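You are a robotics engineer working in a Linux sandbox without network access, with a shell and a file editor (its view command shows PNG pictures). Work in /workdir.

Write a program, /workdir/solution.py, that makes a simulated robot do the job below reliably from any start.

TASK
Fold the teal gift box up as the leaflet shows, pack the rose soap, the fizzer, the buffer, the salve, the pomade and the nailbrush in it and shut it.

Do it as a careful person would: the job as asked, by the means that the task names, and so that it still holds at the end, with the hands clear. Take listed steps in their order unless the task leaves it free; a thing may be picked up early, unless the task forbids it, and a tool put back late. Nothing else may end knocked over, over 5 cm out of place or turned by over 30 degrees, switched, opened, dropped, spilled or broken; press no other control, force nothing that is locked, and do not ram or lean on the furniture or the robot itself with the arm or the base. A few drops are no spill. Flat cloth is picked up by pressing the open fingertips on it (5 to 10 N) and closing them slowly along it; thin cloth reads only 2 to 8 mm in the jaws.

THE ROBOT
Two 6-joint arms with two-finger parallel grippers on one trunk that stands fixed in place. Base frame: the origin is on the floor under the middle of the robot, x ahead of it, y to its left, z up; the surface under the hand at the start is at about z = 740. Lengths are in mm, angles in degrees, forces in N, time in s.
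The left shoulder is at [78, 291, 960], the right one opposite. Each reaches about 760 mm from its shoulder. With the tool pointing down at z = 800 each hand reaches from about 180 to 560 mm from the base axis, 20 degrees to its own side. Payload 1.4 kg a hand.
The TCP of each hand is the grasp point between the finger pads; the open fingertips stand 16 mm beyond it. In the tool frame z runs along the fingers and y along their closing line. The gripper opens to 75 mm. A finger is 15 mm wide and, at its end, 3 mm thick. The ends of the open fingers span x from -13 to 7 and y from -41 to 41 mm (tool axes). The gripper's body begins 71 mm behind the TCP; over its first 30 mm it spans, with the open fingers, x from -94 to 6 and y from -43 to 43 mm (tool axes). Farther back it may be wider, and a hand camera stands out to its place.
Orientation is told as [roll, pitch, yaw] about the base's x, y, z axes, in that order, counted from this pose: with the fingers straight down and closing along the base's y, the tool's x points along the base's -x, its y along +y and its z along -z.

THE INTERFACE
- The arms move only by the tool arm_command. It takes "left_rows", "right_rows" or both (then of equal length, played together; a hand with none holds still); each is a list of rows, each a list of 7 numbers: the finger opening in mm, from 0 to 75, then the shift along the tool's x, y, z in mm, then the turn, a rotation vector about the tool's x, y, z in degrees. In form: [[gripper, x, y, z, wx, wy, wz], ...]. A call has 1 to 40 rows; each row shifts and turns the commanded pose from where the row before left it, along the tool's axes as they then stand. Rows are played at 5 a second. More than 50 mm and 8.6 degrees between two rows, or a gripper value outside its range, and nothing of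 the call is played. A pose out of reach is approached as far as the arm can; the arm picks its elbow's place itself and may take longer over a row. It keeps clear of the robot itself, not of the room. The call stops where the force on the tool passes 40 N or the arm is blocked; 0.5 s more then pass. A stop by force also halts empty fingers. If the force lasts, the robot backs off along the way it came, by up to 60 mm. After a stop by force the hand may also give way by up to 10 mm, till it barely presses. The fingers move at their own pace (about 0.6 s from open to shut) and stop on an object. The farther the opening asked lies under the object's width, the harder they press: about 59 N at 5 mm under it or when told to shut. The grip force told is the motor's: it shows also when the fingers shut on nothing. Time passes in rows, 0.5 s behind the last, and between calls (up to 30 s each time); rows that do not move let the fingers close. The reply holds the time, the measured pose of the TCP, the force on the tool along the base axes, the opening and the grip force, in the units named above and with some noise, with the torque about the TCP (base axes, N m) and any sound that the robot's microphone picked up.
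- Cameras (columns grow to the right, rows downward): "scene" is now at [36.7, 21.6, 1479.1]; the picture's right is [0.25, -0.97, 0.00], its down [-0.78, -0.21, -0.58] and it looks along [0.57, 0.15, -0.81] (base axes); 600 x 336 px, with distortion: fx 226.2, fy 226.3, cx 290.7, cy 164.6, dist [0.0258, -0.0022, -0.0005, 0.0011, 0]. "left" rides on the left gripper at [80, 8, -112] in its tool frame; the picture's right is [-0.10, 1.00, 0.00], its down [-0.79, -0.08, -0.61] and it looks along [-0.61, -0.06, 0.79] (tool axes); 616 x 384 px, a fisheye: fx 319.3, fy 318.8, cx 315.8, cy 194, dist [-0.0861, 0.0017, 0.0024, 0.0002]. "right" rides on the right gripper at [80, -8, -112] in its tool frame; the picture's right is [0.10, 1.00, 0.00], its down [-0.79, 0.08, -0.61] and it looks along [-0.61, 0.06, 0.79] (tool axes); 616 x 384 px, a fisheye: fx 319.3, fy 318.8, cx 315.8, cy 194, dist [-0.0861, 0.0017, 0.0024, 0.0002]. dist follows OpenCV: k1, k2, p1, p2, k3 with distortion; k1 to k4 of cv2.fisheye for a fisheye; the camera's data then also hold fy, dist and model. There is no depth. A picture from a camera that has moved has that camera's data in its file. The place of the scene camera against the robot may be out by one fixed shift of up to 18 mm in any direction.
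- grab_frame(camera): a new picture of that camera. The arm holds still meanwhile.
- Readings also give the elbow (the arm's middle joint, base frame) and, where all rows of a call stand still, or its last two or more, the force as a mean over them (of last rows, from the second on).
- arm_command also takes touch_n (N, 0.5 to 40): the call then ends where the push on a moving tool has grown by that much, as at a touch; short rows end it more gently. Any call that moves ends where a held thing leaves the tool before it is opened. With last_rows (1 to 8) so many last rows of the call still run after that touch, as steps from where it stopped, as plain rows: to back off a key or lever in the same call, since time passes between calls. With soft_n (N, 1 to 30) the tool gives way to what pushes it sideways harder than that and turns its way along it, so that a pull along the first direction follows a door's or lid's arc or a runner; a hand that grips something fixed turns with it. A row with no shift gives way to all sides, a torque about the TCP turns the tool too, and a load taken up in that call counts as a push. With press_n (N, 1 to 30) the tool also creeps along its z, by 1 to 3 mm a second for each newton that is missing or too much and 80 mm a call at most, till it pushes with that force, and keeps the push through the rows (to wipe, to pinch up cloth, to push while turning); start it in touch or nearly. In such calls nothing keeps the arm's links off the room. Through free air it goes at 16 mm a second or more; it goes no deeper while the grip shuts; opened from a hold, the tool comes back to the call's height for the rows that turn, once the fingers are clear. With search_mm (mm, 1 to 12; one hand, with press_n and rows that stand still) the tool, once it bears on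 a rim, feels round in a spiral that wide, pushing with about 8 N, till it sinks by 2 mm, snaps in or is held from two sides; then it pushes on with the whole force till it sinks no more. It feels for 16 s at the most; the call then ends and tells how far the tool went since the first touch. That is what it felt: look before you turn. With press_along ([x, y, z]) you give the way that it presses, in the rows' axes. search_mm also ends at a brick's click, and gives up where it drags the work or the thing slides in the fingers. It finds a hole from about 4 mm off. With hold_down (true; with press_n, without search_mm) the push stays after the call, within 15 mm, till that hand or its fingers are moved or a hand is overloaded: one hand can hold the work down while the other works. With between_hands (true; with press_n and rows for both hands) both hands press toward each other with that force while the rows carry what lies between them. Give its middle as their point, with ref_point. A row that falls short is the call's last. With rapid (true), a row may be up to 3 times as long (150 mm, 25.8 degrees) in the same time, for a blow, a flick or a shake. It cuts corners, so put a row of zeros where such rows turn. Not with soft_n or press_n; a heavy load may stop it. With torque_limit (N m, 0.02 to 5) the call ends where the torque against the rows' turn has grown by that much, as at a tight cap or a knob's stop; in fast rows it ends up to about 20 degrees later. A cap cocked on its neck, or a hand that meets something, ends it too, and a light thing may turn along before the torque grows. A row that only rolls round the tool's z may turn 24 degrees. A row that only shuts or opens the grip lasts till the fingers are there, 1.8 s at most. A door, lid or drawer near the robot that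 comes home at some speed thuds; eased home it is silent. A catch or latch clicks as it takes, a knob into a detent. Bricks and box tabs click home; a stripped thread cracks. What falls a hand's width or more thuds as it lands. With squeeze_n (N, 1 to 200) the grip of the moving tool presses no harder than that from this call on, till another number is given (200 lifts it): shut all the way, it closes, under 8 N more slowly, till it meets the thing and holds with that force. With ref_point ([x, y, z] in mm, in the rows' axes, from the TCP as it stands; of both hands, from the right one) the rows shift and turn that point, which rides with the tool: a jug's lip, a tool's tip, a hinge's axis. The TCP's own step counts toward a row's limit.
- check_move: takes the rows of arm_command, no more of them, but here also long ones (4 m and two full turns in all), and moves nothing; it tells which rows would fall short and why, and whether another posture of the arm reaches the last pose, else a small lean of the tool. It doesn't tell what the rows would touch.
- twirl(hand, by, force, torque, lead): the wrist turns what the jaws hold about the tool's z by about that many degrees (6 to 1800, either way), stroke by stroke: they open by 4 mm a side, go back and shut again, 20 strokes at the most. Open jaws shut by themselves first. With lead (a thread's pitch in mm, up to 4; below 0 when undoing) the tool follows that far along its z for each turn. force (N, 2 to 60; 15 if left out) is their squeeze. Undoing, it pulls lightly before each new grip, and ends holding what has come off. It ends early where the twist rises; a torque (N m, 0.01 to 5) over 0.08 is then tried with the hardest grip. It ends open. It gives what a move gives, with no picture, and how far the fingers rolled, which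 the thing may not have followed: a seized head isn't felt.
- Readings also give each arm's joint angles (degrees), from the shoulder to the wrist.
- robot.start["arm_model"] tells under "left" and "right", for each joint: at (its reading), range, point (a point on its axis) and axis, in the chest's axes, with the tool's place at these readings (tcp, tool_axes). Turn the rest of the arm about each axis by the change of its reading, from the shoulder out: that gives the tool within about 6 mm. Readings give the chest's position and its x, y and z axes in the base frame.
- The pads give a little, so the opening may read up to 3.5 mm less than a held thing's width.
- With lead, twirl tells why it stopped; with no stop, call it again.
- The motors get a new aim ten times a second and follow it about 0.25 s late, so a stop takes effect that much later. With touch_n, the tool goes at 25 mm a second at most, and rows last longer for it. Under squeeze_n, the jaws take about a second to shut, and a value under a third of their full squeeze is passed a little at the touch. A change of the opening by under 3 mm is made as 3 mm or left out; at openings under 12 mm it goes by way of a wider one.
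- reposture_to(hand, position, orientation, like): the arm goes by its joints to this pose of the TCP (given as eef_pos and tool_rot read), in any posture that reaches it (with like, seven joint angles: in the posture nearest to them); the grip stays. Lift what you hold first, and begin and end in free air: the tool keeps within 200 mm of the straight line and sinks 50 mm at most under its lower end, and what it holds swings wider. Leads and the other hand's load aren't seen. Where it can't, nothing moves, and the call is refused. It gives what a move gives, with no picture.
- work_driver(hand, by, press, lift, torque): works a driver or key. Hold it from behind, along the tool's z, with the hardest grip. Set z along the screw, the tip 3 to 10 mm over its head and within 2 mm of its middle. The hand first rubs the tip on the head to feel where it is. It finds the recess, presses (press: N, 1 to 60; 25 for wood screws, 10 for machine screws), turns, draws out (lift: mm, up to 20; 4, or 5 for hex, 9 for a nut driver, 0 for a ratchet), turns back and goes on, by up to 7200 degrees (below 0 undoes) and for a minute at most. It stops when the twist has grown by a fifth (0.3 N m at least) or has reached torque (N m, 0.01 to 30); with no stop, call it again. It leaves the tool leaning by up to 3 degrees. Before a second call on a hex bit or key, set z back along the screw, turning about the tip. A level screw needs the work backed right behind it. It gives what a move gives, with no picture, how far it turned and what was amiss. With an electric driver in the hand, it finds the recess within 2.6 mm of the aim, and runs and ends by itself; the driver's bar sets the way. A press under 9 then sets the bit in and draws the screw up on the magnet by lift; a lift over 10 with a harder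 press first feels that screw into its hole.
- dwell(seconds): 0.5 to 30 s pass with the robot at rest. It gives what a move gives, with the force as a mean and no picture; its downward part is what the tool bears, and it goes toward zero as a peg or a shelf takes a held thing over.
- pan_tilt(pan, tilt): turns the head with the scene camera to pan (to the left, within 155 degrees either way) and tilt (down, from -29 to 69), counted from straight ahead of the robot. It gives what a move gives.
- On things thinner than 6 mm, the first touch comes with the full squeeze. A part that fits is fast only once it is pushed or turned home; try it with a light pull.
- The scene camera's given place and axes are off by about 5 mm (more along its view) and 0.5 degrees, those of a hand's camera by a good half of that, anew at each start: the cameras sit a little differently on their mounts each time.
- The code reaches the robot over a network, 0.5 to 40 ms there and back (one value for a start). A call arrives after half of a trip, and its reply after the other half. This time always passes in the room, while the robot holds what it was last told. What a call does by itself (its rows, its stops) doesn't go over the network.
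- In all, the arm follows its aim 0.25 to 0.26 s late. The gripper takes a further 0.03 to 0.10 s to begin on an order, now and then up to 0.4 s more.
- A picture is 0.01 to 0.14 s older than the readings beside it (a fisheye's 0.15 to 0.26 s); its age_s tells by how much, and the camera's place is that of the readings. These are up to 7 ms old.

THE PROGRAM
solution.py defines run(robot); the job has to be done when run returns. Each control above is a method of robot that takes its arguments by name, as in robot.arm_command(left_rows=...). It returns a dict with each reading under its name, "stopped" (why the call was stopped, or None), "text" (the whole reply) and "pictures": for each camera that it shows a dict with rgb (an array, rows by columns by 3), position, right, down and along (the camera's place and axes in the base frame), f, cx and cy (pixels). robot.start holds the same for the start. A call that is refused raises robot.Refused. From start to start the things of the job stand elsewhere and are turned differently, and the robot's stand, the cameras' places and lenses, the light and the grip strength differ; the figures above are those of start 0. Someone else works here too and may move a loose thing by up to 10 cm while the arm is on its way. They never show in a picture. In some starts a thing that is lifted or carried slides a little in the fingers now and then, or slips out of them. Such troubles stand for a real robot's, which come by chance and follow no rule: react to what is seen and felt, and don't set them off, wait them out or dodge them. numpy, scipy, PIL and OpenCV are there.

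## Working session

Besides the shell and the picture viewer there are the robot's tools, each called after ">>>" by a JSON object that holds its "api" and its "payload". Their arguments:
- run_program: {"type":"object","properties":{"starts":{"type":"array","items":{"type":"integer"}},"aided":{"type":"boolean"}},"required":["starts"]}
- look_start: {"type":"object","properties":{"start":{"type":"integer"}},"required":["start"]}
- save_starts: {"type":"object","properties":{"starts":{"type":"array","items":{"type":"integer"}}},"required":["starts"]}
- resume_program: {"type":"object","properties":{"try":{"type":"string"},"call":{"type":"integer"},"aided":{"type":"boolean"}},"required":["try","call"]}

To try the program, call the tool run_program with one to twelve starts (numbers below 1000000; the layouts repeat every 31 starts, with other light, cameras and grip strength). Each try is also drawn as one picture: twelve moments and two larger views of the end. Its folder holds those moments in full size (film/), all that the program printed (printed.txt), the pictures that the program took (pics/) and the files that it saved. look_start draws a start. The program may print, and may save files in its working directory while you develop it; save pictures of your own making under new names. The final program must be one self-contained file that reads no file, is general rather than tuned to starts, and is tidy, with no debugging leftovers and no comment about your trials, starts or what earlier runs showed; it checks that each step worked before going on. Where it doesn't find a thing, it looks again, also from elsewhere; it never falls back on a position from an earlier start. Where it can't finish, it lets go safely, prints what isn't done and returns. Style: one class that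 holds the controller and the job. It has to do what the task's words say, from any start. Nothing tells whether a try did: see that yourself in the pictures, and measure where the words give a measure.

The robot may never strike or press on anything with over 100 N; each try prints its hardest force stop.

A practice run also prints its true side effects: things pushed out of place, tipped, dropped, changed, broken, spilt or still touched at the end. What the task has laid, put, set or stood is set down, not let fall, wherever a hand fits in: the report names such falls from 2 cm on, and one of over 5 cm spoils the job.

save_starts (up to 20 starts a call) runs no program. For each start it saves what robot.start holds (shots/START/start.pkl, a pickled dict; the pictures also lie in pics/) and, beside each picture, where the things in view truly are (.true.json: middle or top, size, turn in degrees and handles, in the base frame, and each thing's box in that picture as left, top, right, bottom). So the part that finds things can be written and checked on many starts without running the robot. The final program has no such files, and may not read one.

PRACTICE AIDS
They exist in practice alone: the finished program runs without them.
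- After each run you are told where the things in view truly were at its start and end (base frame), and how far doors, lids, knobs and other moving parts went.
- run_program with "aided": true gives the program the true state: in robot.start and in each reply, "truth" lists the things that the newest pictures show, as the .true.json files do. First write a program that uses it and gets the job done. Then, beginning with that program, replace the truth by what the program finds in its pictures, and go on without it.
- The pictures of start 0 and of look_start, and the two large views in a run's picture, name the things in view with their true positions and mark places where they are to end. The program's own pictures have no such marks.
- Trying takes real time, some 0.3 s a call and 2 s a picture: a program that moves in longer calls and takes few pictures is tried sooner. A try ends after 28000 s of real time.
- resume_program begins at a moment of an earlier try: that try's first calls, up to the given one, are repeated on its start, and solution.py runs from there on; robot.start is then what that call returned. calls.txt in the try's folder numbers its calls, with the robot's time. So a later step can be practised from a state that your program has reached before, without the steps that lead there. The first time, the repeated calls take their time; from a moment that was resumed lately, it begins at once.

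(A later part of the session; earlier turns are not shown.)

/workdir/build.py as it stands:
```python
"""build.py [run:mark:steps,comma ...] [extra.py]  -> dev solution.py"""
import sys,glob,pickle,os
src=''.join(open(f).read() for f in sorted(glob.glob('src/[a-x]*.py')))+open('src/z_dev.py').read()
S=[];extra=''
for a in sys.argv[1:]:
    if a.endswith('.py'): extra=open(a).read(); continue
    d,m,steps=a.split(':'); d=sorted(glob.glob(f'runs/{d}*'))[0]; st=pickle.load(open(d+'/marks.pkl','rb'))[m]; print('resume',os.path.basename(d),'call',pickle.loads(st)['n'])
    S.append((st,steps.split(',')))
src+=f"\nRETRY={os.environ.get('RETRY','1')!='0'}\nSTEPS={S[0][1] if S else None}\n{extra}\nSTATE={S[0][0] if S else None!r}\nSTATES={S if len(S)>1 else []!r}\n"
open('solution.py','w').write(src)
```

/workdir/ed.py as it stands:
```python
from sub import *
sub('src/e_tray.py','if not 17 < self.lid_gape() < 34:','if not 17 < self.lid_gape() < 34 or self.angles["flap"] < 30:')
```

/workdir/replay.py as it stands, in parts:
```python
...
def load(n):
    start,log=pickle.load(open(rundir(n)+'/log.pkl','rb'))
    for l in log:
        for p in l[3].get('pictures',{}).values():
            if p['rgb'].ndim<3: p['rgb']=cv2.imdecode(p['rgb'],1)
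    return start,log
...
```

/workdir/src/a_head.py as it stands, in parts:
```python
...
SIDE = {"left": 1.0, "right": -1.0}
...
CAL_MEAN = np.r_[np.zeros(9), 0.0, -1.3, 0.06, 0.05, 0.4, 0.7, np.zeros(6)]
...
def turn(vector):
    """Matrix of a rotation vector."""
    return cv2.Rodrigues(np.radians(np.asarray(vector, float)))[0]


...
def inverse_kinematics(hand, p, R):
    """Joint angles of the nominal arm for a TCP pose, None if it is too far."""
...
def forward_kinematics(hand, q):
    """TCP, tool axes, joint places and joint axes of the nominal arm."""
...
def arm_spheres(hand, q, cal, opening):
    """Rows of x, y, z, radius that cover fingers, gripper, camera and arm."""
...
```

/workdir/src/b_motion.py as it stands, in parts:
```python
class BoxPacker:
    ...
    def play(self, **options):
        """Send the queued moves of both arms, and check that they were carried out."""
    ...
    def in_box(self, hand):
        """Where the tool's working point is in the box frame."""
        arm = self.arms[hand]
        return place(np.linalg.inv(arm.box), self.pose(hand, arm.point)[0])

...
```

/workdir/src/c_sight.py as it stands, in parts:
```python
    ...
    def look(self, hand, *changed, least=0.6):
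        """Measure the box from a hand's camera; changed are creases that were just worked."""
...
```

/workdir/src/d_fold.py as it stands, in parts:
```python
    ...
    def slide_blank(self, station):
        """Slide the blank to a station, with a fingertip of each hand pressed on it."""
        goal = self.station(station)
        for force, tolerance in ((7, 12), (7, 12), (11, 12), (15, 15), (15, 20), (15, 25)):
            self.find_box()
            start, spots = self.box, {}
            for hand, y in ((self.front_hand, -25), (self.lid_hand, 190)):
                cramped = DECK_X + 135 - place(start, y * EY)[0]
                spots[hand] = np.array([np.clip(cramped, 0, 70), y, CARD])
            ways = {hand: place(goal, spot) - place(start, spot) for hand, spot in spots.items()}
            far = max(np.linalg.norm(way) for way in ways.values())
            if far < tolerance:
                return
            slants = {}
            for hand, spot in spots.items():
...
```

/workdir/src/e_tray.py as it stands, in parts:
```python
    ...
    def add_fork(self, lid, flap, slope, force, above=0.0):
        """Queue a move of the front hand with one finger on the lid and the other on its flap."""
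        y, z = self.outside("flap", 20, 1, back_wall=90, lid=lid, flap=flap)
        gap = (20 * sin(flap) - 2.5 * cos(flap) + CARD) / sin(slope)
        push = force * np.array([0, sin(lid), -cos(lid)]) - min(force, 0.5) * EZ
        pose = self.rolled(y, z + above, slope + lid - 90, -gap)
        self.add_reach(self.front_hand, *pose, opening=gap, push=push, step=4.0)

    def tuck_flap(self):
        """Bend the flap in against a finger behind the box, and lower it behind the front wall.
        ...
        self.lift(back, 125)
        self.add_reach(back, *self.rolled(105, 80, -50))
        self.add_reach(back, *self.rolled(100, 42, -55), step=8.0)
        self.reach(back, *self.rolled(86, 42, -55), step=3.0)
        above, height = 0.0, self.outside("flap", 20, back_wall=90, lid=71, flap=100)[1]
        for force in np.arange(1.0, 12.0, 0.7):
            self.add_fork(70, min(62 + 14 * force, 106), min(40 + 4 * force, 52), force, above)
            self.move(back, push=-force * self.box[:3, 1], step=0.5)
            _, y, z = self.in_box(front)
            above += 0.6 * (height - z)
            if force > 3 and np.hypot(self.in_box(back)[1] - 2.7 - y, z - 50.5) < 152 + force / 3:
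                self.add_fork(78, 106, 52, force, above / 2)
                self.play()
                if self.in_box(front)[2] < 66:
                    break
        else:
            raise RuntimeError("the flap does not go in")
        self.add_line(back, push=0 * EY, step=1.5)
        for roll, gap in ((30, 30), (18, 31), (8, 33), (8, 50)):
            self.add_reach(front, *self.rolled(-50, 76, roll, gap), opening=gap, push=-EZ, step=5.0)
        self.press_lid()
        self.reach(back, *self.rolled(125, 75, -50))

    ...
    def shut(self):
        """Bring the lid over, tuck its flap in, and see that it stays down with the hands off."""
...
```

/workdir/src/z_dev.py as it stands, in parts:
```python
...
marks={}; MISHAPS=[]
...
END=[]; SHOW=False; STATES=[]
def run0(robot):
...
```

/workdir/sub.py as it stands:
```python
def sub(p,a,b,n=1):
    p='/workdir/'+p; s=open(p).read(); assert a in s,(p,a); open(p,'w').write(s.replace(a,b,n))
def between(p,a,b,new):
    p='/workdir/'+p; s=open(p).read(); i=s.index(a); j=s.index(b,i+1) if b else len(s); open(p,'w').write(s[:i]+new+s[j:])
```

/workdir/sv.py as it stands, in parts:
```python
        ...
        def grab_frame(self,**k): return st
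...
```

>>> {"api": "run_program", "payload": {"starts": [340], "aided": true}}

```text
start 340: the program ran to its end; ended at 0 s after 15 calls; force stops 0; side effects: none; picture: runs/102_start340/film.png
truly, at the start (base frame, mm): teal gift box middle [328.0, -76.0, 741.0], turned 29.0 degrees; rose soap middle [327.0, -360.0, 750.0], turned 6.0 degrees; teal gift box inside top [327.0, -74.0, 743.0], turned 29.0 degrees; fizzer middle [580.0, -359.0, 750.0], turned -53.0 degrees; buffer middle [447.0, 211.0, 750.0], turned 110.0 degrees; salve middle [231.0, -329.0, 749.0], turned -160.0 degrees; pomade middle [405.0, 289.0, 749.0], turned 28.0 degrees; nailbrush middle [440.0, 395.0, 750.0], turned 18.0 degrees; teal gift box front wall middle [380.0, -168.0, 741.0], turned to -0.0 degrees (shut 90.0, open 0.0); teal gift box wall top middle [394.0, -193.0, 741.0], turned to -0.0 degrees (shut 90.0, open 0.0); teal gift box inner wall middle [407.0, -217.0, 741.0], turned to -0.0 degrees (shut 90.0, open 0.0); teal gift box left front ear middle [275.0, -229.0, 741.0], turned to -0.0 degrees (shut 90.0, open 0.0); teal gift box left side middle [222.0, -135.0, 741.0], turned to 0.0 degrees (shut 90.0, open 0.0); teal gift box right front ear middle [486.0, -110.0, 741.0], turned to -0.0 degrees (shut 90.0, open 0.0); teal gift box right side middle [434.0, -16.0, 741.0], turned to 0.0 degrees (shut 90.0, open 0.0); teal gift box back wall middle [276.0, 17.0, 741.0], turned to -0.0 degrees (shut 90.0, open 0.0)
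truly, at the end (base frame, mm): teal gift box middle [328.0, -76.0, 741.0], turned 29.0 degrees; rose soap middle [327.0, -360.0, 750.0], turned 6.0 degrees; teal gift box inside top [327.0, -74.0, 743.0], turned 29.0 degrees; fizzer middle [580.0, -359.0, 750.0], turned -53.0 degrees; buffer middle [447.0, 211.0, 750.0], turned 110.0 degrees; salve middle [231.0, -329.0, 749.0], turned -160.0 degrees; pomade middle [405.0, 289.0, 749.0], turned 28.0 degrees; nailbrush middle [440.0, 395.0, 750.0], turned 18.0 degrees; teal gift box front wall middle [380.0, -168.0, 741.0], turned to -0.0 degrees (shut 90.0, open 0.0); teal gift box wall top middle [394.0, -193.0, 741.0], turned to -0.0 degrees (shut 90.0, open 0.0); teal gift box inner wall middle [407.0, -217.0, 741.0], turned to -0.0 degrees (shut 90.0, open 0.0); teal gift box left front ear middle [275.0, -229.0, 741.0], turned to -0.0 degrees (shut 90.0, open 0.0); teal gift box left side middle [222.0, -135.0, 741.0], turned to 0.0 degrees (shut 90.0, open 0.0); teal gift box right front ear middle [486.0, -110.0, 741.0], turned to -0.0 degrees (shut 90.0, open 0.0); teal gift box right side middle [434.0, -16.0, 741.0], turned to 0.0 degrees (shut 90.0, open 0.0); teal gift box back wall middle [276.0, 17.0, 741.0], turned to -0.0 degrees (shut 90.0, open 0.0)
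truly, parts that move: teal gift box front wall turns from 90 (shut) to 0 (open) degrees: -0 at the start, -0 to -0 on the way, -0 at the end; teal gift box wall top turns from 90 (shut) to 0 (open) degrees: -0 at the start, -0 to -0 on the way, -0 at the end; teal gift box inner wall turns from 90 (shut) to 0 (open) degrees: -0 at the start, -0 to -0 on the way, -0 at the end; teal gift box left front ear turns from 90 (shut) to 0 (open) degrees: -0 at the start, -0 to -0 on the way, -0 at the end; teal gift box left side turns from 90 (shut) to 0 (open) degrees: 0 at the start, 0 to 0 on the way, 0 at the end; teal gift box right front ear turns from 90 (shut) to 0 (open) degrees: -0 at the start, -0 to -0 on the way, -0 at the end; teal gift box right side turns from 90 (shut) to 0 (open) degrees: 0 at the start, 0 to 0 on the way, 0 at the end; teal gift box back wall turns from 90 (shut) to 0 (open) degrees: -0 at the start, -0 to -0 on the way, -0 at the end
left alone 0 gap 999 [-6] []
left alone -20 gap 999 [-22] []
left alone -40 gap 999 [-22] []
left alone -60 gap 999 [-22] ['row 2: the arm would m', 'short by 33.0']
right alone -40 gap 999 [49] []
right alone -60 gap 999 [29] []
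right alone -80 gap 999 [9] []
right alone -100 gap 999 [-11] ['row 2: the arm would m', 'short by 9.0']
right alone -120 gap 999 [-22] ['row 2: the arm would m', 'short by 21.0']
both high 20 gap 40 [66, 108] []
both high 10 gap 34 [66, 108] []
both high 5 gap 31 [66, 108] []
both high 0 gap 28 [66, 108] []
both high -5 gap 24 [66, 108] []
both high -10 gap 20 [66, 108] []
```

```bash
cd /workdir && cat > t39.py <<'E'
from replay import *
import os
def gaps(D,lo=0,hi=9999):
    start,log=pickle.load(open(D+'/log.pkl','rb')); M=pickle.load(open(D+'/marks.pkl','rb')); C=None; op={'left':75,'right':75}
    for n,k,a,o in log:
        if str(n-1) in M: C={h:x.command for h,x in pickle.loads(M[str(n-1)])['arms'].items()}
        if C and k=='arm_command' and lo<=n<=hi:
            best=(999,)
            for i in range(len(a.get('left_rows') or a['right_rows'])):
                for h in SIDE:
                    if h+'_rows' in a: r=a[h+'_rows'][i]; p,R=C[h]; C[h]=p+R@r[1:4],R@turn(r[4:]); op[h]=r[0]
                if np.linalg.norm(C['left'][0]-C['right'][0])<300:
                    q={h:inverse_kinematics(h,*C[h]) for h in SIDE}
                    if any(v is None for v in q.values()): continue
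                    B={h:arm_spheres(h,q[h],0*CAL_MEAN,op[h]) for h in SIDE}
                    g=np.linalg.norm(B['left'][:,None,:3]-B['right'][:,:3],axis=2)-B['left'][:,3:]-B['right'][:,3]
                    W={h:forward_kinematics(h,q[h])[2] for h in SIDE}
                    best=min(best,(g.min(),i,tuple(np.array(np.unravel_index(g.argmin(),g.shape))-len(g)),round(np.linalg.norm(W['left'][4]-W['right'][4])),round(g[-16,-16])))
                if 'short by' in o['text'] and 'row %d '%(i+1) in o['text']: break
            if best[0]<45: yield n,best,'short by' in o['text']
for D in ['runs/101_start340','runs/091_start141']:
    for n,b,s in gaps(D):
        if s and n<300 or n==528: print(D,n,np.round(b[0]),b[1],[int(x) for x in b[2]],b[3:],s)
res=[]
for D in sorted(glob.glob('runs/094_*')+glob.glob('runs/101_*')):
    if '340' in D: continue
    res+=[(round(b[0]),D[5:],n,[int(x) for x in b[2]],b[3:]) for n,b,s in gaps(D,100,800) if b[2]==(-16,-16)]
print(len(res),*sorted(res)[:12],sep='\n')
E
python3 t39.py
```

```text
runs/101_start340 222 25.0 0 [-16, -16] (147, 25) True
runs/101_start340 223 45.0 0 [-16, -24] (163, 60) True
runs/101_start340 248 27.0 0 [-16, -16] (148, 27) True
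runs/101_start340 274 28.0 0 [-16, -16] (148, 28) True
631
(20, '094_start198', 287, [-16, -16], (149, 20))
(20, '094_start198', 293, [-16, -16], (150, 20))
(20, '101_start314', 156, [-16, -16], (151, 20))
(21, '094_start198', 290, [-16, -16], (150, 21))
(21, '094_start198', 294, [-16, -16], (150, 21))
(22, '094_start198', 372, [-16, -16], (149, 22))
(22, '094_start198', 432, [-16, -16], (147, 22))
(22, '094_start198', 433, [-16, -16], (147, 22))
(22, '101_start314', 159, [-16, -16], (153, 22))
(22, '101_start314', 162, [-16, -16], (153, 22))
(23, '101_start314', 163, [-16, -16], (153, 23))
(24, '094_start198', 295, [-16, -16], (151, 24))
```

```bash
cd /workdir && sed -i 's/(self.lid_hand, 190)):/(self.lid_hand, 230)):/' src/d_fold.py && python3 build.py && for p in "30 23" "9 28" "5 13"; do for s in $p; do (N=400 python3 mock.py $s > /tmp/m$s) & done; wait; for s in $p; do echo -n "$s: "; grep -hE "FAIL|calls|slide_blank" /tmp/m$s | cut -c1-170; done; done; python3 build.py 101_start333:far_wall:far_wall,near_wall 101_start340:far_wall:far_wall
```

```text
30: calls 619 time 1216 warnings 22
23: calls 603 time 1188 warnings 21
9: c136 {left xmax: 621} [slide_blank:1167, fold_side_wall:1339 far wall]
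c193 {right box: (-5, 37, far wall)} [slide_blank:1183, fold_side_wall:1339 near wall]
c195 {right box: (-3, 31, far wall)} [lift:901, slide_blank:1188]
c301 {right box: (-1, 39, far wall)} [slide_blank:1183, crease_inner_wall:1401]
calls 703 time 1375 warnings 24
28: c159 {left box: (-5, 36, far wall)} [slide_blank:1183, fold_side_wall:1339 near wall]
c161 {left box: (-3, 30, far wall)} [lift:901, slide_blank:1188]
c268 {left box: (-2, 38, far wall)} [slide_blank:1183, crease_inner_wall:1401]
c270 {left box: (2, 38, far wall)} [lift:901, slide_blank:1188]
calls 665 time 1310 warnings 26
5: calls 622 time 1214 warnings 24
13: calls 619 time 1233 warnings 19
resume 101_start333 call 196
resume 101_start340 call 208
```

>>> {"api": "resume_program", "payload": {"try": "101_start333", "call": 196, "aided": true}}

```text
start 333: the program ran to its end; ended at 782 s after 223 calls; force stops 0; side effects: none; picture: runs/103_start333/film.png
truly, at the start (base frame, mm): teal gift box middle [322.0, -19.0, 741.0], turned -17.0 degrees; rose soap middle [451.0, -259.0, 750.0], turned -160.0 degrees; teal gift box inside top [322.0, -17.0, 743.0], turned -17.0 degrees; fizzer middle [342.0, -286.0, 750.0], turned 41.0 degrees; buffer middle [554.0, 273.0, 750.0], turned 144.0 degrees; salve middle [539.0, -29.0, 749.0], turned -43.0 degrees; pomade middle [429.0, 356.0, 749.0], turned -35.0 degrees; nailbrush middle [518.0, 419.0, 750.0], turned -116.0 degrees; teal gift box lid middle [383.0, 179.0, 741.0], turned to 0.0 degrees (shut 90.0, open 0.0); teal gift box front wall middle [291.0, -120.0, 741.0], turned to -0.0 degrees (shut 90.0, open 0.0); teal gift box wall top middle [283.0, -147.0, 741.0], turned to -0.0 degrees (shut 90.0, open 0.0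); teal gift box left lid wing middle [278.0, 215.0, 741.0], turned to 0.0 degrees (shut 90.0, open 0.0); teal gift box back wall middle [353.0, 83.0, 741.0], turned to -0.0 degrees (shut 90.0, open 0.0); teal gift box inner wall middle [274.0, -173.0, 741.0], turned to 0.0 degrees (shut 90.0, open 0.0); teal gift box lid flap middle [411.0, 272.0, 741.0], turned to 0.0 degrees (shut 90.0, open 0.0); teal gift box right front ear middle [406.0, -157.0, 741.0], turned to -0.0 degrees (shut 90.0, open 0.0)
truly, at the end (base frame, mm): teal gift box middle [409.0, -34.0, 742.0], turned 0.0 degrees; rose soap middle [441.0, -322.0, 750.0], turned -161.0 degrees; teal gift box inside top [409.0, -32.0, 743.0], turned 0.0 degrees; fizzer middle [342.0, -286.0, 750.0], turned 41.0 degrees; buffer middle [328.0, 407.0, 750.0], turned -150.0 degrees; pomade middle [411.0, 378.0, 749.0], turned -35.0 degrees; nailbrush middle [518.0, 419.0, 750.0], turned -116.0 degrees; teal gift box left side middle [306.0, -34.0, 765.0], turned to 75.3 degrees (shut 90.0, open 0.0); teal gift box left front ear middle [307.0, -142.0, 765.0], turned to -0.1 degrees (shut 90.0, open 0.0); teal gift box left back ear middle [306.0, 72.0, 765.0], turned to -0.1 degrees (shut 90.0, open 0.0); teal gift box front wall middle [410.0, -140.0, 742.0], turned to 0.0 degrees (shut 90.0, open 0.0); teal gift box wall top middle [410.0, -168.0, 742.0], turned to -0.0 degrees (shut 90.0, open 0.0); teal gift box back wall middle [408.0, 73.0, 742.0], turned to -0.0 degrees (shut 90.0, open 0.0); teal gift box inner wall middle [410.0, -195.0, 742.0], turned to -0.0 degrees (shut 90.0, open 0.0); teal gift box right side middle [510.0, -33.0, 766.0], turned to 79.3 degrees (shut 90.0, open 0.0); teal gift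 box right front ear middle [510.0, -141.0, 766.0], turned to 0.1 degrees (shut 90.0, open 0.0)
truly, parts that move: teal gift box lid turns from 90 (shut) to 0 (open) degrees: 0 at the start, -0.1 to 0 on the way, 0 at the end; teal gift box front wall turns from 90 (shut) to 0 (open) degrees: -0 at the start, -0 to 0.1 on the way, 0 at the end; teal gift box wall top turns from 90 (shut) to 0 (open) degrees: -0 at the start, -0 to -0 on the way, -0 at the end; teal gift box left lid wing turns from 90 (shut) to 0 (open) degrees: 0 at the start, 0 to 0.1 on the way, 0.1 at the end; teal gift box back wall turns from 90 (shut) to 0 (open) degrees: -0 at the start, -0 to 0.3 on the way, -0 at the end; teal gift box inner wall turns from 90 (shut) to 0 (open) degrees: 0 at the start, 0 to 0 on the way, -0 at the end; teal gift box lid flap turns from 90 (shut) to 0 (open) degrees: 0 at the start, 0 to 0 on the way, 0 at the end; teal gift box right front ear turns from 90 (shut) to 0 (open) degrees: -0 at the start, -9.6 to 0.2 on the way, 0.1 at the end
DONE
```

>>> {"api": "resume_program", "payload": {"try": "101_start340", "call": 208, "aided": true}}

```text
start 340: the program ran to its end; ended at 573 s after 97 calls; force stops 0; side effects: none; picture: runs/104_start340/film.png
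truly, at the start (base frame, mm): teal gift box middle [328.0, -76.0, 741.0], turned 29.0 degrees; rose soap middle [327.0, -360.0, 750.0], turned 6.0 degrees; teal gift box inside top [327.0, -74.0, 743.0], turned 29.0 degrees; fizzer middle [580.0, -359.0, 750.0], turned -53.0 degrees; buffer middle [447.0, 211.0, 750.0], turned 110.0 degrees; salve middle [231.0, -329.0, 749.0], turned -160.0 degrees; pomade middle [405.0, 289.0, 749.0], turned 28.0 degrees; nailbrush middle [440.0, 395.0, 750.0], turned 18.0 degrees; teal gift box front wall middle [380.0, -168.0, 741.0], turned to -0.0 degrees (shut 90.0, open 0.0); teal gift box wall top middle [394.0, -193.0, 741.0], turned to -0.0 degrees (shut 90.0, open 0.0); teal gift box inner wall middle [407.0, -217.0, 741.0], turned to -0.0 degrees (shut 90.0, open 0.0); teal gift box left front ear middle [275.0, -229.0, 741.0], turned to -0.0 degrees (shut 90.0, open 0.0); teal gift box left side middle [222.0, -135.0, 741.0], turned to 0.0 degrees (shut 90.0, open 0.0); teal gift box right front ear middle [486.0, -110.0, 741.0], turned to -0.0 degrees (shut 90.0, open 0.0); teal gift box right side middle [434.0, -16.0, 741.0], turned to 0.0 degrees (shut 90.0, open 0.0); teal gift box back wall middle [276.0, 17.0, 741.0], turned to -0.0 degrees (shut 90.0, open 0.0)
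truly, at the end (base frame, mm): teal gift box middle [370.0, -52.0, 742.0], turned 4.0 degrees; rose soap middle [327.0, -360.0, 750.0], turned 6.0 degrees; teal gift box inside top [370.0, -50.0, 743.0], turned 4.0 degrees; fizzer middle [447.0, -295.0, 750.0], turned -90.0 degrees; buffer middle [345.0, 374.0, 750.0], turned 179.0 degrees; pomade middle [517.0, 306.0, 749.0], turned 28.0 degrees; nailbrush middle [440.0, 395.0, 750.0], turned 18.0 degrees; teal gift box right side middle [472.0, -45.0, 766.0], turned to 77.8 degrees (shut 90.0, open 0.0); teal gift box right back ear middle [465.0, 60.0, 765.0], turned to -0.2 degrees (shut 90.0, open 0.0); teal gift box right front ear middle [479.0, -152.0, 765.0], turned to -0.2 degrees (shut 90.0, open 0.0); teal gift box back wall middle [363.0, 54.0, 742.0], turned to 0.0 degrees (shut 90.0, open 0.0); teal gift box front wall middle [378.0, -158.0, 742.0], turned to 0.0 degrees (shut 90.0, open 0.0); teal gift box wall top middle [379.0, -186.0, 742.0], turned to -0.0 degrees (shut 90.0, open 0.0); teal gift box inner wall middle [381.0, -213.0, 742.0], turned to -0.0 degrees (shut 90.0, open 0.0); teal gift box right lid wing middle [467.0, 165.0, 742.0], turned to 0.0 degrees (shut 90.0, open 0.0); teal gift box left side middle [250.0, -60.0, 742.0], turned to 0.0 degrees (shut 90.0, open 0.0)
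truly, parts that move: teal gift box front wall turns from 90 (shut) to 0 (open) degrees: -0 at the start, -0 to 0.1 on the way, 0 at the end; teal gift box wall top turns from 90 (shut) to 0 (open) degrees: -0 at the start, -0 to -0 on the way, -0 at the end; teal gift box inner wall turns from 90 (shut) to 0 (open) degrees: -0 at the start, -0 to -0 on the way, -0 at the end; teal gift box left front ear turns from 90 (shut) to 0 (open) degrees: -0 at the start, -0 to -0 on the way, 0 at the end; teal gift box left side turns from 90 (shut) to 0 (open) degrees: 0 at the start, 0 to 0 on the way, 0 at the end; teal gift box right front ear turns from 90 (shut) to 0 (open) degrees: -0 at the start, -2.8 to -0 on the way, -0.2 at the end; teal gift box right side turns from 90 (shut) to 0 (open) degrees: 0 at the start, 0 to 135.9 on the way, 77.8 at the end; teal gift box back wall turns from 90 (shut) to 0 (open) degrees: -0 at the start, -0 to -0 on the way, 0 at the end
DONE
```

```bash
cd /workdir && for r in 103_start333 104_start340; do grep -oE "F[0-9]+,-?[0-9]+/-?[0-9]+|MISHAP.*|== [a-z_]+" runs/$r/trace.txt | tr '\n' ' '; echo; done; cat tr.py; python3 - <<'E'
import pickle
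M=pickle.load(open('/workdir/runs/101_start312/marks.pkl','rb')); print([k for k in M if not k.isdigit() or int(k)>1150])
E
```

```text
== far_wall F320,-28/-17 F351,-46/-6 F361,-45/-4 F361,-45/-4 == near_wall F368,-46/-3 F421,-39/-2 F407,-39/1 == end 
== far_wall F339,-71/29 F389,-37/6 F380,-44/3 == end 
"""tr.py run name,name [from to]: truth per call"""
import sys,pickle,glob
s,log=pickle.load(open(glob.glob(f'runs/{sys.argv[1]}*')[0]+'/log.pkl','rb'))
names=sys.argv[2].split(','); lo,hi=(int(x) for x in sys.argv[3:5]) if len(sys.argv)>3 else (0,1e9); last=None
for n,k,a,o in log:
    if not lo<=n<=hi: continue
    T={t['name'].replace('teal gift box ','').replace('teal gift ',''):t for t in o.get('truth',[])}
    row=[(T[m].get('now',None) if 'now' in T[m] else (T[m]['centre'],T[m].get('yaw'),T[m].get('tilt'))) if m in T else '-' for m in names]
    if row!=last: print(n,k[:4],*row)
    last=row
['calibrate', 'clear_table', 'far_wall', 'near_wall', 'ears', 'inner', 'front', 'lid_edges', 'back_wall', 'pack', '1156', 'shut', '1161', '1167', '1174', '1187', '1204', '1242', '1246', '1252', '1259', '1271', '1287', '1325', '1330', '1337', '1341', '1347', '1354', '1367', '1385', '1414', 'end']
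```

```bash
cd /workdir && for r in $(ls -d runs/094_* runs/100_* runs/101_*); do python3 - $r <<'E'
import sys,re
t=open(sys.argv[1]+'/trace.txt').read()
if '== shut' in t:
    t=t[t.index('== shut'):]
    for part in re.split(r'MISHAP',t):
        m=re.search(r'look \d+ (\w) q([\d.]+) lid~(\d+)\(0\) flap~(\d+)',part)
        if not m: continue
        f=m[1]; R=re.findall(r'tuck_flap (\w) at \S+ (\S+) (\S+) e \S+ \S+ (\S+) F \S+ (\S+)',part)
        fr=[r for r in R if r[0]==f][3:]; bk=[r for r in R if r[0]!=f]
        rim=re.findall(r'square_rim \w at \S+ \S+ (\S+) ',part)
        print(sys.argv[1][-7:].split('t')[-1],'lid',m[3],'flap',m[4],'back',bk[min(8,len(bk)-3)][1],'|',' '.join('%s/%s'%(r[1][1:],r[2]) for r in fr[4:14]),'FAIL' if len(fr)>16 else '')
E
done
```

```text
186 lid 64 flap 52 back 83 | 71/78 70/81 70/81 70/81 68/62 
191 lid 65 flap 52 back 85 | 72/78 72/78 70/80 69/82 68/83 69/60 
192 lid 65 flap 52 back 83 | 75/78 72/77 72/77 70/80 69/81 70/59 
198 lid 65 flap 54 back 85 | 75/77 72/79 72/80 71/80 70/81 68/81 69/62 
199 lid 65 flap 58 back 84 | 73/78 70/78 70/79 68/80 69/61 
200 lid 65 flap 53 back 84 | 74/78 71/80 70/81 70/82 70/60 
211 lid 64 flap 53 back 83 | 74/78 72/78 71/78 71/79 70/82 69/83 70/60 
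213 lid 64 flap 52 back 85 | 69/79 68/82 69/62 
214 lid 64 flap 54 back 83 | 73/79 72/81 72/81 72/81 71/82 71/60 
215 lid 64 flap 57 back 81 | 76/79 74/78 73/79 72/80 73/62 
1000 lid 65 flap 53 back 84 | 72/78 71/79 70/83 70/83 70/82 68/80 68/81 68/80 68/82 68/80 FAIL
1000 lid 68 flap 54 back 86 | 73/78 71/80 70/80 69/80 69/80 68/81 68/81 68/81 66/62 
1007 lid 65 flap 55 back 84 | 71/79 69/80 69/68 63/86 67/63 
1016 lid 64 flap 53 back 85 | 75/77 72/78 72/78 71/80 71/81 70/82 68/83 69/56 
227 lid 65 flap 54 back 84 | 73/79 72/79 70/83 70/83 70/81 70/81 70/62 
235 lid 65 flap 54 back 83 | 72/81 72/81 72/81 72/81 71/81 70/79 67/82 71/58 
251 lid 65 flap 60 back 82 | 71/80 71/80 71/60 
253 lid 62 flap 54 back 86 | 71/78 69/78 69/78 68/81 67/81 68/62 
267 lid 63 flap 53 back 83 | 72/79 70/80 70/80 69/63 
284 lid 63 flap 53 back 83 | 76/79 73/78 72/78 71/80 70/84 69/84 70/59 
285 lid 63 flap 53 back 83 | 74/76 72/77 71/78 70/80 70/69 65/83 68/63 
295 lid 63 flap 52 back 83 | 71/80 70/80 70/61 
296 lid 64 flap 52 back 85 | 70/78 70/79 68/80 68/81 68/60 
311 lid 64 flap 52 back 84 | 72/78 70/81 69/82 68/82 71/69 64/81 66/61 
312 lid 64 flap 50 back 84 | 72/78 71/80 70/81 69/84 69/81 69/83 69/80 69/83 69/80 69/83 FAIL
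312 lid 68 flap 50 back 84 | 73/76 71/78 70/84 70/84 70/82 69/81 69/79 69/81 69/79 69/82 FAIL
312 lid 68 flap 51 back 84 | 75/78 73/77 72/78 71/83 70/83 68/83 70/59 
314 lid 65 flap 53 back 84 | 71/77 71/78 70/80 69/83 70/59 
317 lid 66 flap 53 back 85 | 72/78 71/79 69/84 68/84 67/80 68/61 
319 lid 65 flap 53 back 85 | 70/80 69/81 68/81 68/62 
321 lid 65 flap 53 back 86 | 73/77 70/78 70/78 68/81 67/83 68/62 
330 lid 65 flap 53 back 85 | 73/78 70/78 69/79 68/80 67/81 68/59 
331 lid 63 flap 53 back 84 | 71/78 71/78 69/80 70/67 65/84 68/62 
332 lid 65 flap 52 back 84 | 71/78 71/79 69/81 69/60 
336 lid 60 flap 47 back 84 | 74/78 71/77 71/80 69/81 68/70 65/84 68/61 
```

```bash
cd /workdir && cat > x4.py <<'E'
def run(robot):
    for c in ('scene','right','left'):
        o=robot.grab_frame(camera=c)
        print(c,{t['name'][14:]:t['now'] for t in o.get('truth',[]) if 'now' in t},[(t['centre'],t['yaw'],t['tilt']) for t in o.get('truth',[]) if t['name']=='teal gift box'])
E
python3 build.py x4.py
```

```text
(no output)
```

>>> {"api": "resume_program", "payload": {"try": "101_start312", "call": 1221, "aided": true}}

```text
start 312: the program ran to its end; ended at 2303 s after 3 calls; force stops 0; side effects: gift back is still touched; gift flap is still touched; picture: runs/105_start312/film.png
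truly, at the start (base frame, mm): teal gift box middle [447.0, -156.0, 741.0], turned 22.0 degrees; rose soap middle [428.0, -426.0, 750.0], turned 95.0 degrees; teal gift box inside top [446.0, -154.0, 743.0], turned 22.0 degrees; fizzer middle [527.0, -429.0, 750.0], turned -99.0 degrees; buffer middle [571.0, 340.0, 750.0], turned 3.0 degrees; salve middle [697.0, -213.0, 749.0], turned -26.0 degrees; pomade middle [540.0, 148.0, 749.0], turned -155.0 degrees; nailbrush middle [330.0, 322.0, 750.0], turned -87.0 degrees; teal gift box left side middle [334.0, -200.0, 741.0], turned to 0.0 degrees (shut 90.0, open 0.0); teal gift box left front ear middle [373.0, -300.0, 741.0], turned to -0.0 degrees (shut 90.0, open 0.0); teal gift box left back ear middle [295.0, -102.0, 741.0], turned to 0.0 degrees (shut 90.0, open 0.0); teal gift box front wall middle [486.0, -255.0, 741.0], turned to -0.0 degrees (shut 90.0, open 0.0); teal gift box back wall middle [407.0, -57.0, 741.0], turned to -0.0 degrees (shut 90.0, open 0.0); teal gift box wall top middle [496.0, -281.0, 741.0], turned to -0.0 degrees (shut 90.0, open 0.0); teal gift box inner wall middle [506.0, -306.0, 741.0], turned to -0.0 degrees (shut 90.0, open 0.0); teal gift box left lid wing middle [266.0, -1.0, 741.0], turned to 0.0 degrees (shut 90.0, open 0.0)
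truly, at the end (base frame, mm): teal gift box middle [395.0, -70.0, 741.0], turned 0.0 degrees; teal gift box back wall middle [395.0, 14.0, 766.0], turned to 86.0 degrees (shut 90.0, open 0.0); teal gift box lid flap middle [395.0, -141.0, 811.0], turned to 79.6 degrees (shut 90.0, open 0.0); teal gift box wall top middle [395.0, -148.0, 791.0], turned to 88.7 degrees (shut 90.0, open 0.0); teal gift box inner wall middle [395.0, -145.0, 767.0], turned to 90.5 degrees (shut 90.0, open 0.0); teal gift box front wall middle [395.0, -152.0, 766.0], turned to 89.4 degrees (shut 90.0, open 0.0); teal gift box lid middle [395.0, -59.0, 810.0], turned to 79.2 degrees (shut 90.0, open 0.0); teal gift box left front ear middle [327.0, -148.0, 766.0], turned to 89.6 degrees (shut 90.0, open 0.0); teal gift box left lid wing middle [303.0, -66.0, 793.0], turned to 91.4 degrees (shut 90.0, open 0.0); teal gift box left side middle [298.0, -69.0, 766.0], turned to 89.2 degrees (shut 90.0, open 0.0); leaflet middle [752.0, 67.0, 873.0], turned -85.0 degrees
truly, parts that move: teal gift box left side turns from 90 (shut) to 0 (open) degrees: 0 at the start, 0 to 139 on the way, 89.2 at the end; teal gift box left front ear turns from 90 (shut) to 0 (open) degrees: -0 at the start, -8.4 to 145.1 on the way, 89.6 at the end; teal gift box left back ear turns from 90 (shut) to 0 (open) degrees: 0 at the start, -8.4 to 172 on the way, 89.3 at the end; teal gift box front wall turns from 90 (shut) to 0 (open) degrees: -0 at the start, -0.4 to 93 on the way, 89.4 at the end; teal gift box back wall turns from 90 (shut) to 0 (open) degrees: -0 at the start, -1.2 to 90.6 on the way, 86 at the end; teal gift box wall top turns from 90 (shut) to 0 (open) degrees: -0 at the start, -0.2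 to 90.2 on the way, 88.7 at the end; teal gift box inner wall turns from 90 (shut) to 0 (open) degrees: -0 at the start, -0 to 125.7 on the way, 90.5 at the end; teal gift box left lid wing turns from 90 (shut) to 0 (open) degrees: 0 at the start, 0 to 158.8 on the way, 91.4 at the end
scene {'back wall': 86.0, 'lid flap': 79.6, 'wall top': 88.7, 'right back ear': 89.3, 'inner wall': 90.5, 'front wall': 89.4, 'left back ear': 89.3, 'lid': 79.2} [([395.0, -70.0, 741.0], 0.0, 0)]
right {'back wall': 86.0, 'lid flap': 79.6, 'wall top': 88.7, 'right back ear': 89.3, 'inner wall': 90.5, 'front wall': 89.4, 'left back ear': 89.3, 'lid': 79.2} [([395.0, -70.0, 741.0], 0.0, 0)]
left {'back wall': 86.0, 'lid flap': 79.6, 'wall top': 88.7, 'inner wall': 90.5, 'front wall': 89.4, 'lid': 79.2, 'left front ear': 89.6, 'left lid wing': 91.4, 'left side': 89.2} [([395.0, -70.0, 741.0], 0.0, 0)]
```

```bash
cd /workdir && cat > /tmp/e.py <<'E'
from sub import sub
sub('src/e_tray.py','''                if self.in_box(front)[2] < 66:
                    break
        else:
''','''                if self.in_box(front)[2] < 66:
                    break
                self.add_fork(73, 62, 48, 0.5)  # the flap stands on the rim: push it lower down
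                self.add_fork(77, 75, 48, 1.0)
                self.add_fork(75, 106, 52, force)
        else:
''')
E
grep -c "stands on the rim" src/e_tray.py || PYTHONPATH=. python3 /tmp/e.py
python3 - <<'E'
import pickle
start,log=pickle.load(open('runs/101_start312/log.pkl','rb'))
F=[(n,k,o) for n,k,a,o in log if 1204<n<=1221]
open('x4.py','w').write('''FEED=pickle.loads(%r)
SHOW=True
class Feed:
    def __init__(s,r): s.r=r; s.start=r.start; s.Refused=r.Refused
    def __getattr__(s,k):
        def f(**a):
            if not FEED: return getattr(s.r,k)(**a)
            n,kk,o=FEED.pop(0); assert k==kk,(n,k,kk)
            for p in o['pictures'].values(): p['rgb']=cv2.imdecode(p['rgb'],1)
            return o
        return f
def rest(d):
    d.look(d.front_hand,'lid','flap',least=.45); d.tuck_flap(); d.shut()
def run(robot):
    import contextlib
    with open('trace.txt','w') as f, contextlib.redirect_stdout(f): run0(Feed(robot))
    print(END)
'''%pickle.dumps(F))
E
python3 build.py 101_start312:1204:rest x4.py
```

```text
0
resume 101_start312 call 1204
```

>>> {"api": "resume_program", "payload": {"try": "101_start312", "call": 1221, "aided": true}}

```text
start 312: the program ran to its end; ended at 2397 s after 48 calls; force stops 0; side effects: gift flap is still touched; picture: runs/106_start312/film.png
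truly, at the start (base frame, mm): teal gift box middle [447.0, -156.0, 741.0], turned 22.0 degrees; rose soap middle [428.0, -426.0, 750.0], turned 95.0 degrees; teal gift box inside top [446.0, -154.0, 743.0], turned 22.0 degrees; fizzer middle [527.0, -429.0, 750.0], turned -99.0 degrees; buffer middle [571.0, 340.0, 750.0], turned 3.0 degrees; salve middle [697.0, -213.0, 749.0], turned -26.0 degrees; pomade middle [540.0, 148.0, 749.0], turned -155.0 degrees; nailbrush middle [330.0, 322.0, 750.0], turned -87.0 degrees; teal gift box left side middle [334.0, -200.0, 741.0], turned to 0.0 degrees (shut 90.0, open 0.0); teal gift box left front ear middle [373.0, -300.0, 741.0], turned to -0.0 degrees (shut 90.0, open 0.0); teal gift box left back ear middle [295.0, -102.0, 741.0], turned to 0.0 degrees (shut 90.0, open 0.0); teal gift box front wall middle [486.0, -255.0, 741.0], turned to -0.0 degrees (shut 90.0, open 0.0); teal gift box back wall middle [407.0, -57.0, 741.0], turned to -0.0 degrees (shut 90.0, open 0.0); teal gift box wall top middle [496.0, -281.0, 741.0], turned to -0.0 degrees (shut 90.0, open 0.0); teal gift box inner wall middle [506.0, -306.0, 741.0], turned to -0.0 degrees (shut 90.0, open 0.0); teal gift box left lid wing middle [266.0, -1.0, 741.0], turned to 0.0 degrees (shut 90.0, open 0.0)
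truly, at the end (base frame, mm): teal gift box middle [411.0, -33.0, 741.0], turned -1.0 degrees; teal gift box lid flap middle [410.0, -118.0, 827.0], turned to -3.3 degrees (shut 90.0, open 0.0); teal gift box wall top middle [410.0, -112.0, 791.0], turned to 85.8 degrees (shut 90.0, open 0.0); teal gift box front wall middle [410.0, -115.0, 766.0], turned to 89.4 degrees (shut 90.0, open 0.0); teal gift box inner wall middle [410.0, -108.0, 767.0], turned to 93.4 degrees (shut 90.0, open 0.0); teal gift box lid middle [411.0, -24.0, 806.0], turned to 81.7 degrees (shut 90.0, open 0.0); teal gift box left lid wing middle [319.0, -29.0, 788.0], turned to 90.4 degrees (shut 90.0, open 0.0); teal gift box left side middle [314.0, -32.0, 766.0], turned to 89.4 degrees (shut 90.0, open 0.0); teal gift box back wall middle [412.0, 50.0, 766.0], turned to 86.4 degrees (shut 90.0, open 0.0); teal gift box left back ear middle [342.0, 46.0, 766.0], turned to 89.4 degrees (shut 90.0, open 0.0); leaflet middle [752.0, 67.0, 873.0], turned -85.0 degrees
truly, parts that move: teal gift box left side turns from 90 (shut) to 0 (open) degrees: 0 at the start, 0 to 89.4 on the way, 89.4 at the end; teal gift box left front ear turns from 90 (shut) to 0 (open) degrees: -0 at the start, -0 to 90.2 on the way, 89.6 at the end; teal gift box left back ear turns from 90 (shut) to 0 (open) degrees: 0 at the start, 0 to 91.7 on the way, 89.4 at the end; teal gift box front wall turns from 90 (shut) to 0 (open) degrees: -0 at the start, -0 to 90.6 on the way, 89.4 at the end; teal gift box back wall turns from 90 (shut) to 0 (open) degrees: -0 at the start, -0 to 90.8 on the way, 86.4 at the end; teal gift box wall top turns from 90 (shut) to 0 (open) degrees: -0 at the start, -0 to 88.7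 on the way, 85.8 at the end; teal gift box inner wall turns from 90 (shut) to 0 (open) degrees: -0 at the start, -0 to 93.4 on the way, 93.4 at the end; teal gift box left lid wing turns from 90 (shut) to 0 (open) degrees: 0 at the start, 0 to 91.4 on the way, 90.4 at the end
["FAILED in rest 1269 RuntimeError('the lid does not stay shut')"]
```

```bash
cd /workdir && awk '/ 1220 /,0' runs/106_start312/trace.txt | cut -c1-150 | head -56
```

```text
 . 1220 tuck_flap l at 1 84 40 e 2 -2 -1 F 0 -6 -0 g0/0 f0 
 . 1220 tuck_flap r at 0 -69 84 e 0 -3 -2 F 0 5 -1 g29/29 f2 
 . 1221 tuck_flap l at 1 84 40 e 2 -2 -1 F 0 -7 -0 g0/0 f0 
 . 1221 tuck_flap r at 0 -69 81 e 0 -3 -3 F -4 14 -22 g28/29 f1 
 . 1222 tuck_flap r at -0 -68 78 e -0 1 16 F -3 21 -26 g28/29 f0 box=395,-70,y0,t0 back wall=86 flap=80 rim=89 inner wall=90 front wall=89 lid=79 near
 . 1223 tuck_flap l at 1 82 42 e 1 -4 0 F -0 -7 -0 g0/0 f0 box=397,-69,y-1,t0 flap=64 back wall=90 lid=82
 . 1223 tuck_flap r at 1 -81 57 e 1 -15 -27 F -6 13 -17 g30/29 f3 
 . 1224 tuck_flap l at 1 82 42 e 2 -4 0 F 0 -8 -0 g0/0 f0 flap=75 lid=77
 . 1224 tuck_flap r at 1 -78 68 e 1 -11 -30 F -6 11 -14 g30/29 f3 
 . 1225 tuck_flap l at 1 82 42 e 1 -5 0 F 0 -8 -0 g0/0 f0 flap=80 lid=75
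 . 1225 tuck_flap r at -1 -72 83 e -1 -6 -23 F -6 11 -16 g30/29 f2 
 . 1226 tuck_flap r at -1 -69 78 e -1 1 5 F -3 19 -22 g29/29 f0 back wall=86 flap=74 lid=80
 . 1227 tuck_flap l at -0 80 44 e 0 -6 2 F 0 -9 -0 g0/0 f0 box=399,-71,y-1,t0 flap=77 back wall=90 lid=76
 . 1227 tuck_flap r at 2 -76 76 e 2 -10 -28 F -6 12 -16 g30/29 f3 
 . 1228 tuck_flap l at -1 80 43 e 0 -6 2 F 0 -9 -0 g0/0 f0 flap=81 rim=87 lid=75
 . 1228 tuck_flap r at 0 -73 84 e 0 -6 -23 F -6 13 -17 g30/29 f2 
 . 1229 tuck_flap r at 0 -69 79 e 0 -0 5 F -3 22 -22 g29/29 f0 back wall=86 flap=74 lid=80
 . 1230 tuck_flap l at -0 78 44 e 1 -8 3 F -0 -9 -0 g0/0 f0 box=402,-72,y-1,t0 flap=77 back wall=90 inner wall=92 lid=76
 . 1230 tuck_flap r at 4 -76 78 e 4 -10 -27 F -6 14 -17 g30/29 f4 
 . 1231 tuck_flap r at 4 -77 64 e 4 -8 -10 F -4 20 -19 g30/29 f3 flap=61 back wall=88 lid=84
 . 1232 press_lid l at 3 83 41 e 4 -3 -0 F 0 -0 -0 g0/0 f0 flap=46 back wall=90
 . 1232 press_lid r at 4 -48 59 e 4 4 8 F -3 3 -23 g50/50 f1 
 . 1233 insist r at 4 -48 59 e 4 4 8 F -3 4 -26 g50/50 f2 
 . 1234 insist r at 4 -48 59 e 4 4 8 F -4 4 -28 g50/50 f1 
 . 1235 insist r at 4 -48 59 e 4 4 8 F -4 4 -28 g50/50 f1 
 . 1236 insist r at 4 -48 59 e 4 4 8 F -4 4 -28 g50/50 f1 
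 . 1237 press_lid r at -3 -61 88 e -3 -9 -22 F -5 -1 -11 g50/50 f1 flap=43 back wall=87 rim=86 lid=79
 . 1238 tuck_flap l at 4 125 74 e 4 -0 -1 F 0 1 1 g0/0 f0 
 . 1240 shut r at -3 -61 89 e -3 -9 -21 F -5 -1 -11 g50/50 f0 
 look 1243 r q0.88 lid~84(79) near back ear=92
 . 1244 press_lid r at -11 -50 56 e -11 2 5 F -3 3 -23 g50/50 f0 flap=29 lid=90 near back ear=89
 . 1245 insist r at -12 -51 56 e -12 1 5 F -2 4 -26 g50/50 f0 
 . 1246 insist r at -12 -51 56 e -12 2 5 F 0 4 -29 g50/50 f1 
 . 1247 insist r at -12 -50 56 e -12 2 5 F 1 4 -29 g50/50 f1 
 . 1248 insist r at -12 -51 56 e -12 2 5 F 1 4 -29 g50/50 f1 
 . 1249 press_lid r at -5 -60 85 e -5 -8 -23 F -6 -1 -11 g50/50 f1 flap=40 lid=81
 . 1250 shut r at -5 -61 88 e -5 -9 -22 F -6 -1 -12 g50/50 f0 
 look 1253 r q0.90 lid~82(81) 
 . 1254 press_lid r at -4 -61 48 e -3 -9 -3 F -4 5 -23 g50/50 f0 flap=-41 lid=93
 . 1255 insist r at -2 -49 47 e -2 3 -4 F -4 5 -22 g50/50 f0 box=404,-58,y0,t0 flap=-45
 . 1256 insist r at -2 -49 47 e -2 3 -4 F -4 3 -20 g50/50 f0 
 . 1257 insist r at -2 -50 47 e -1 2 -4 F -4 2 -18 g50/50 f1 
 . 1258 insist r at -1 -50 47 e -1 2 -4 F -4 0 -17 g50/50 f0 
 . 1259 press_lid r at -5 -58 85 e -4 -6 -23 F -5 -1 -11 g50/50 f1 flap=-4 lid=82
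 . 1260 shut r at -5 -58 87 e -5 -6 -23 F -5 -1 -11 g50/50 f0 
 look 1263 r q0.92 lid~81(82) 
 . 1264 press_lid r at -6 -65 49 e -6 -13 -2 F -4 6 -24 g50/50 f0 box=404,-56,y0,t0 flap=-43 lid=93
 . 1265 insist r at 1 -39 49 e 1 13 -2 F -4 3 -20 g50/50 f0 box=411,-28,y0,t0
 . 1266 insist r at 2 -40 49 e 2 12 -2 F -4 -0 -19 g50/50 f2 
 . 1267 insist r at 3 -41 49 e 4 11 -2 F -5 -4 -17 g50/50 f3 
 . 1268 insist r at 2 -46 49 e 2 6 -2 F -5 -5 -17 g50/50 f3 box=411,-33,y-1,t0
 . 1269 press_lid r at -6 -58 90 e -6 -5 -20 F -5 -1 -11 g50/50 f1 flap=-3 lid=82

FAILED 1269 RuntimeError('the lid does not stay shut') [('rest', 2261), ('shut', 1736)]
mishaps []
last {'box': array([411., -33.,  -1.,   0.]), 'back wall': 87, 'flap': -3, 'rim': 86, 'inner wall': 92, 'front wall': 89, 'lid': 82, 'near front ear':
```

```bash
cd /workdir && cat > /tmp/e.py <<'E'
from sub import sub
sub('src/e_tray.py','''                if self.in_box(front)[2] < 66:
                    break
''','''                _, y, z = self.in_box(front)
                if z < 66 and y > -75.5:
                    break
''')
E
PYTHONPATH=. python3 /tmp/e.py
cat > mkfeed.py <<'E'
import pickle
start,log=pickle.load(open('runs/101_start312/log.pkl','rb'))
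F=[(n,k,o) for n,k,a,o in log if 1206<n<=1221]
st=pickle.loads(pickle.load(open('runs/101_start312/marks.pkl','rb'))['1242'])
last=[o for n,k,a,o in log if n==1206][0]
open('x4.py','w').write('''FEED,SEEN=pickle.loads(%r)
SHOW=True
class Feed:
    def __init__(s,r): s.r=r; s.start=r.start; s.Refused=r.Refused
    def __getattr__(s,k):
        def f(**a):
            if not FEED: return getattr(s.r,k)(**a)
            n,kk,o=FEED.pop(0); assert k==kk,(n,k,kk)
            return o
        return f
def rest(d):
    d.arms['right'].box,d.box,d.angles,r=SEEN; d.reading={**d.reading,**r}; d.robot.n=1206; d.tuck_flap(); d.shut()
def run(robot):
    import contextlib
    with open('trace.txt','w') as f, contextlib.redirect_stdout(f): run0(Feed(robot))
    print(END)
'''%pickle.dumps((F,(st['arms']['right'].box,st['box'],st['angles'],{**last,'pictures':{}}))))
E
python3 mkfeed.py; python3 build.py 101_start312:1204:rest x4.py; mkdir -p /tmp/w && cd /tmp/w && python3 - <<'E'
import sys; sys.path.insert(0,'/workdir')
import solution as S, lib
from types import SimpleNamespace as N
import os; os.chdir('/workdir'); st=lib.start(2); os.chdir('/tmp/w')
S.run(N(start=st,Refused=ValueError))
E
grep -E " 122[01] " /tmp/w/trace.txt
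```

```text
resume 101_start312 call 1204
['FAILED in rest 1221 AttributeError("\'types.SimpleNamespace\' object has no attribute \'arm_command\'")']
 . 1220 tuck_flap l at 1 84 40 e 2 -2 -1 F 0 -6 -0 g0/0 f0 
 . 1220 tuck_flap r at 0 -69 84 e 0 -3 -2 F 0 5 -0 g29/29 f2 
 . 1221 tuck_flap r at 0 -69 81 e 0 1 18 F 2 10 -9 g28/29 f1 
 . 1221 tuck_flap l at 1 84 40 e 2 -2 -1 F 0 -7 -0 g0/0 f0 
 . 1221 tuck_flap r at 0 -69 81 e 0 -3 -4 F -5 14 -22 g28/29 f1 
FAILED 1221 AttributeError("'types.SimpleNamespace' object has no attribute 'arm_command'") [('rest', 2261), ('tuck_flap', 1688), ('move', 798), ('play', 2148), ('play', 771), ('f', 2121), ('f', 2256)]
```

```bash
cd /workdir && cat > /tmp/e.py <<'E'
from sub import sub
sub('src/e_tray.py','''                self.add_fork(73, 62, 48, 0.5)  # the flap stands on the rim: push it lower down
                self.add_fork(77, 75, 48, 1.0)
                self.add_fork(75, 106, 52, force)
''','''                for fork in ((73, 62, 48, 0.5), (77, 75, 48, 1.0), (75, 106, 52, force)):
                    self.add_fork(*fork)  # the flap stands on the rim, so push it lower down
                    self.play()
''')
E
PYTHONPATH=. python3 /tmp/e.py; python3 build.py 101_start312:1204:rest x4.py
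```

```text
resume 101_start312 call 1204
```

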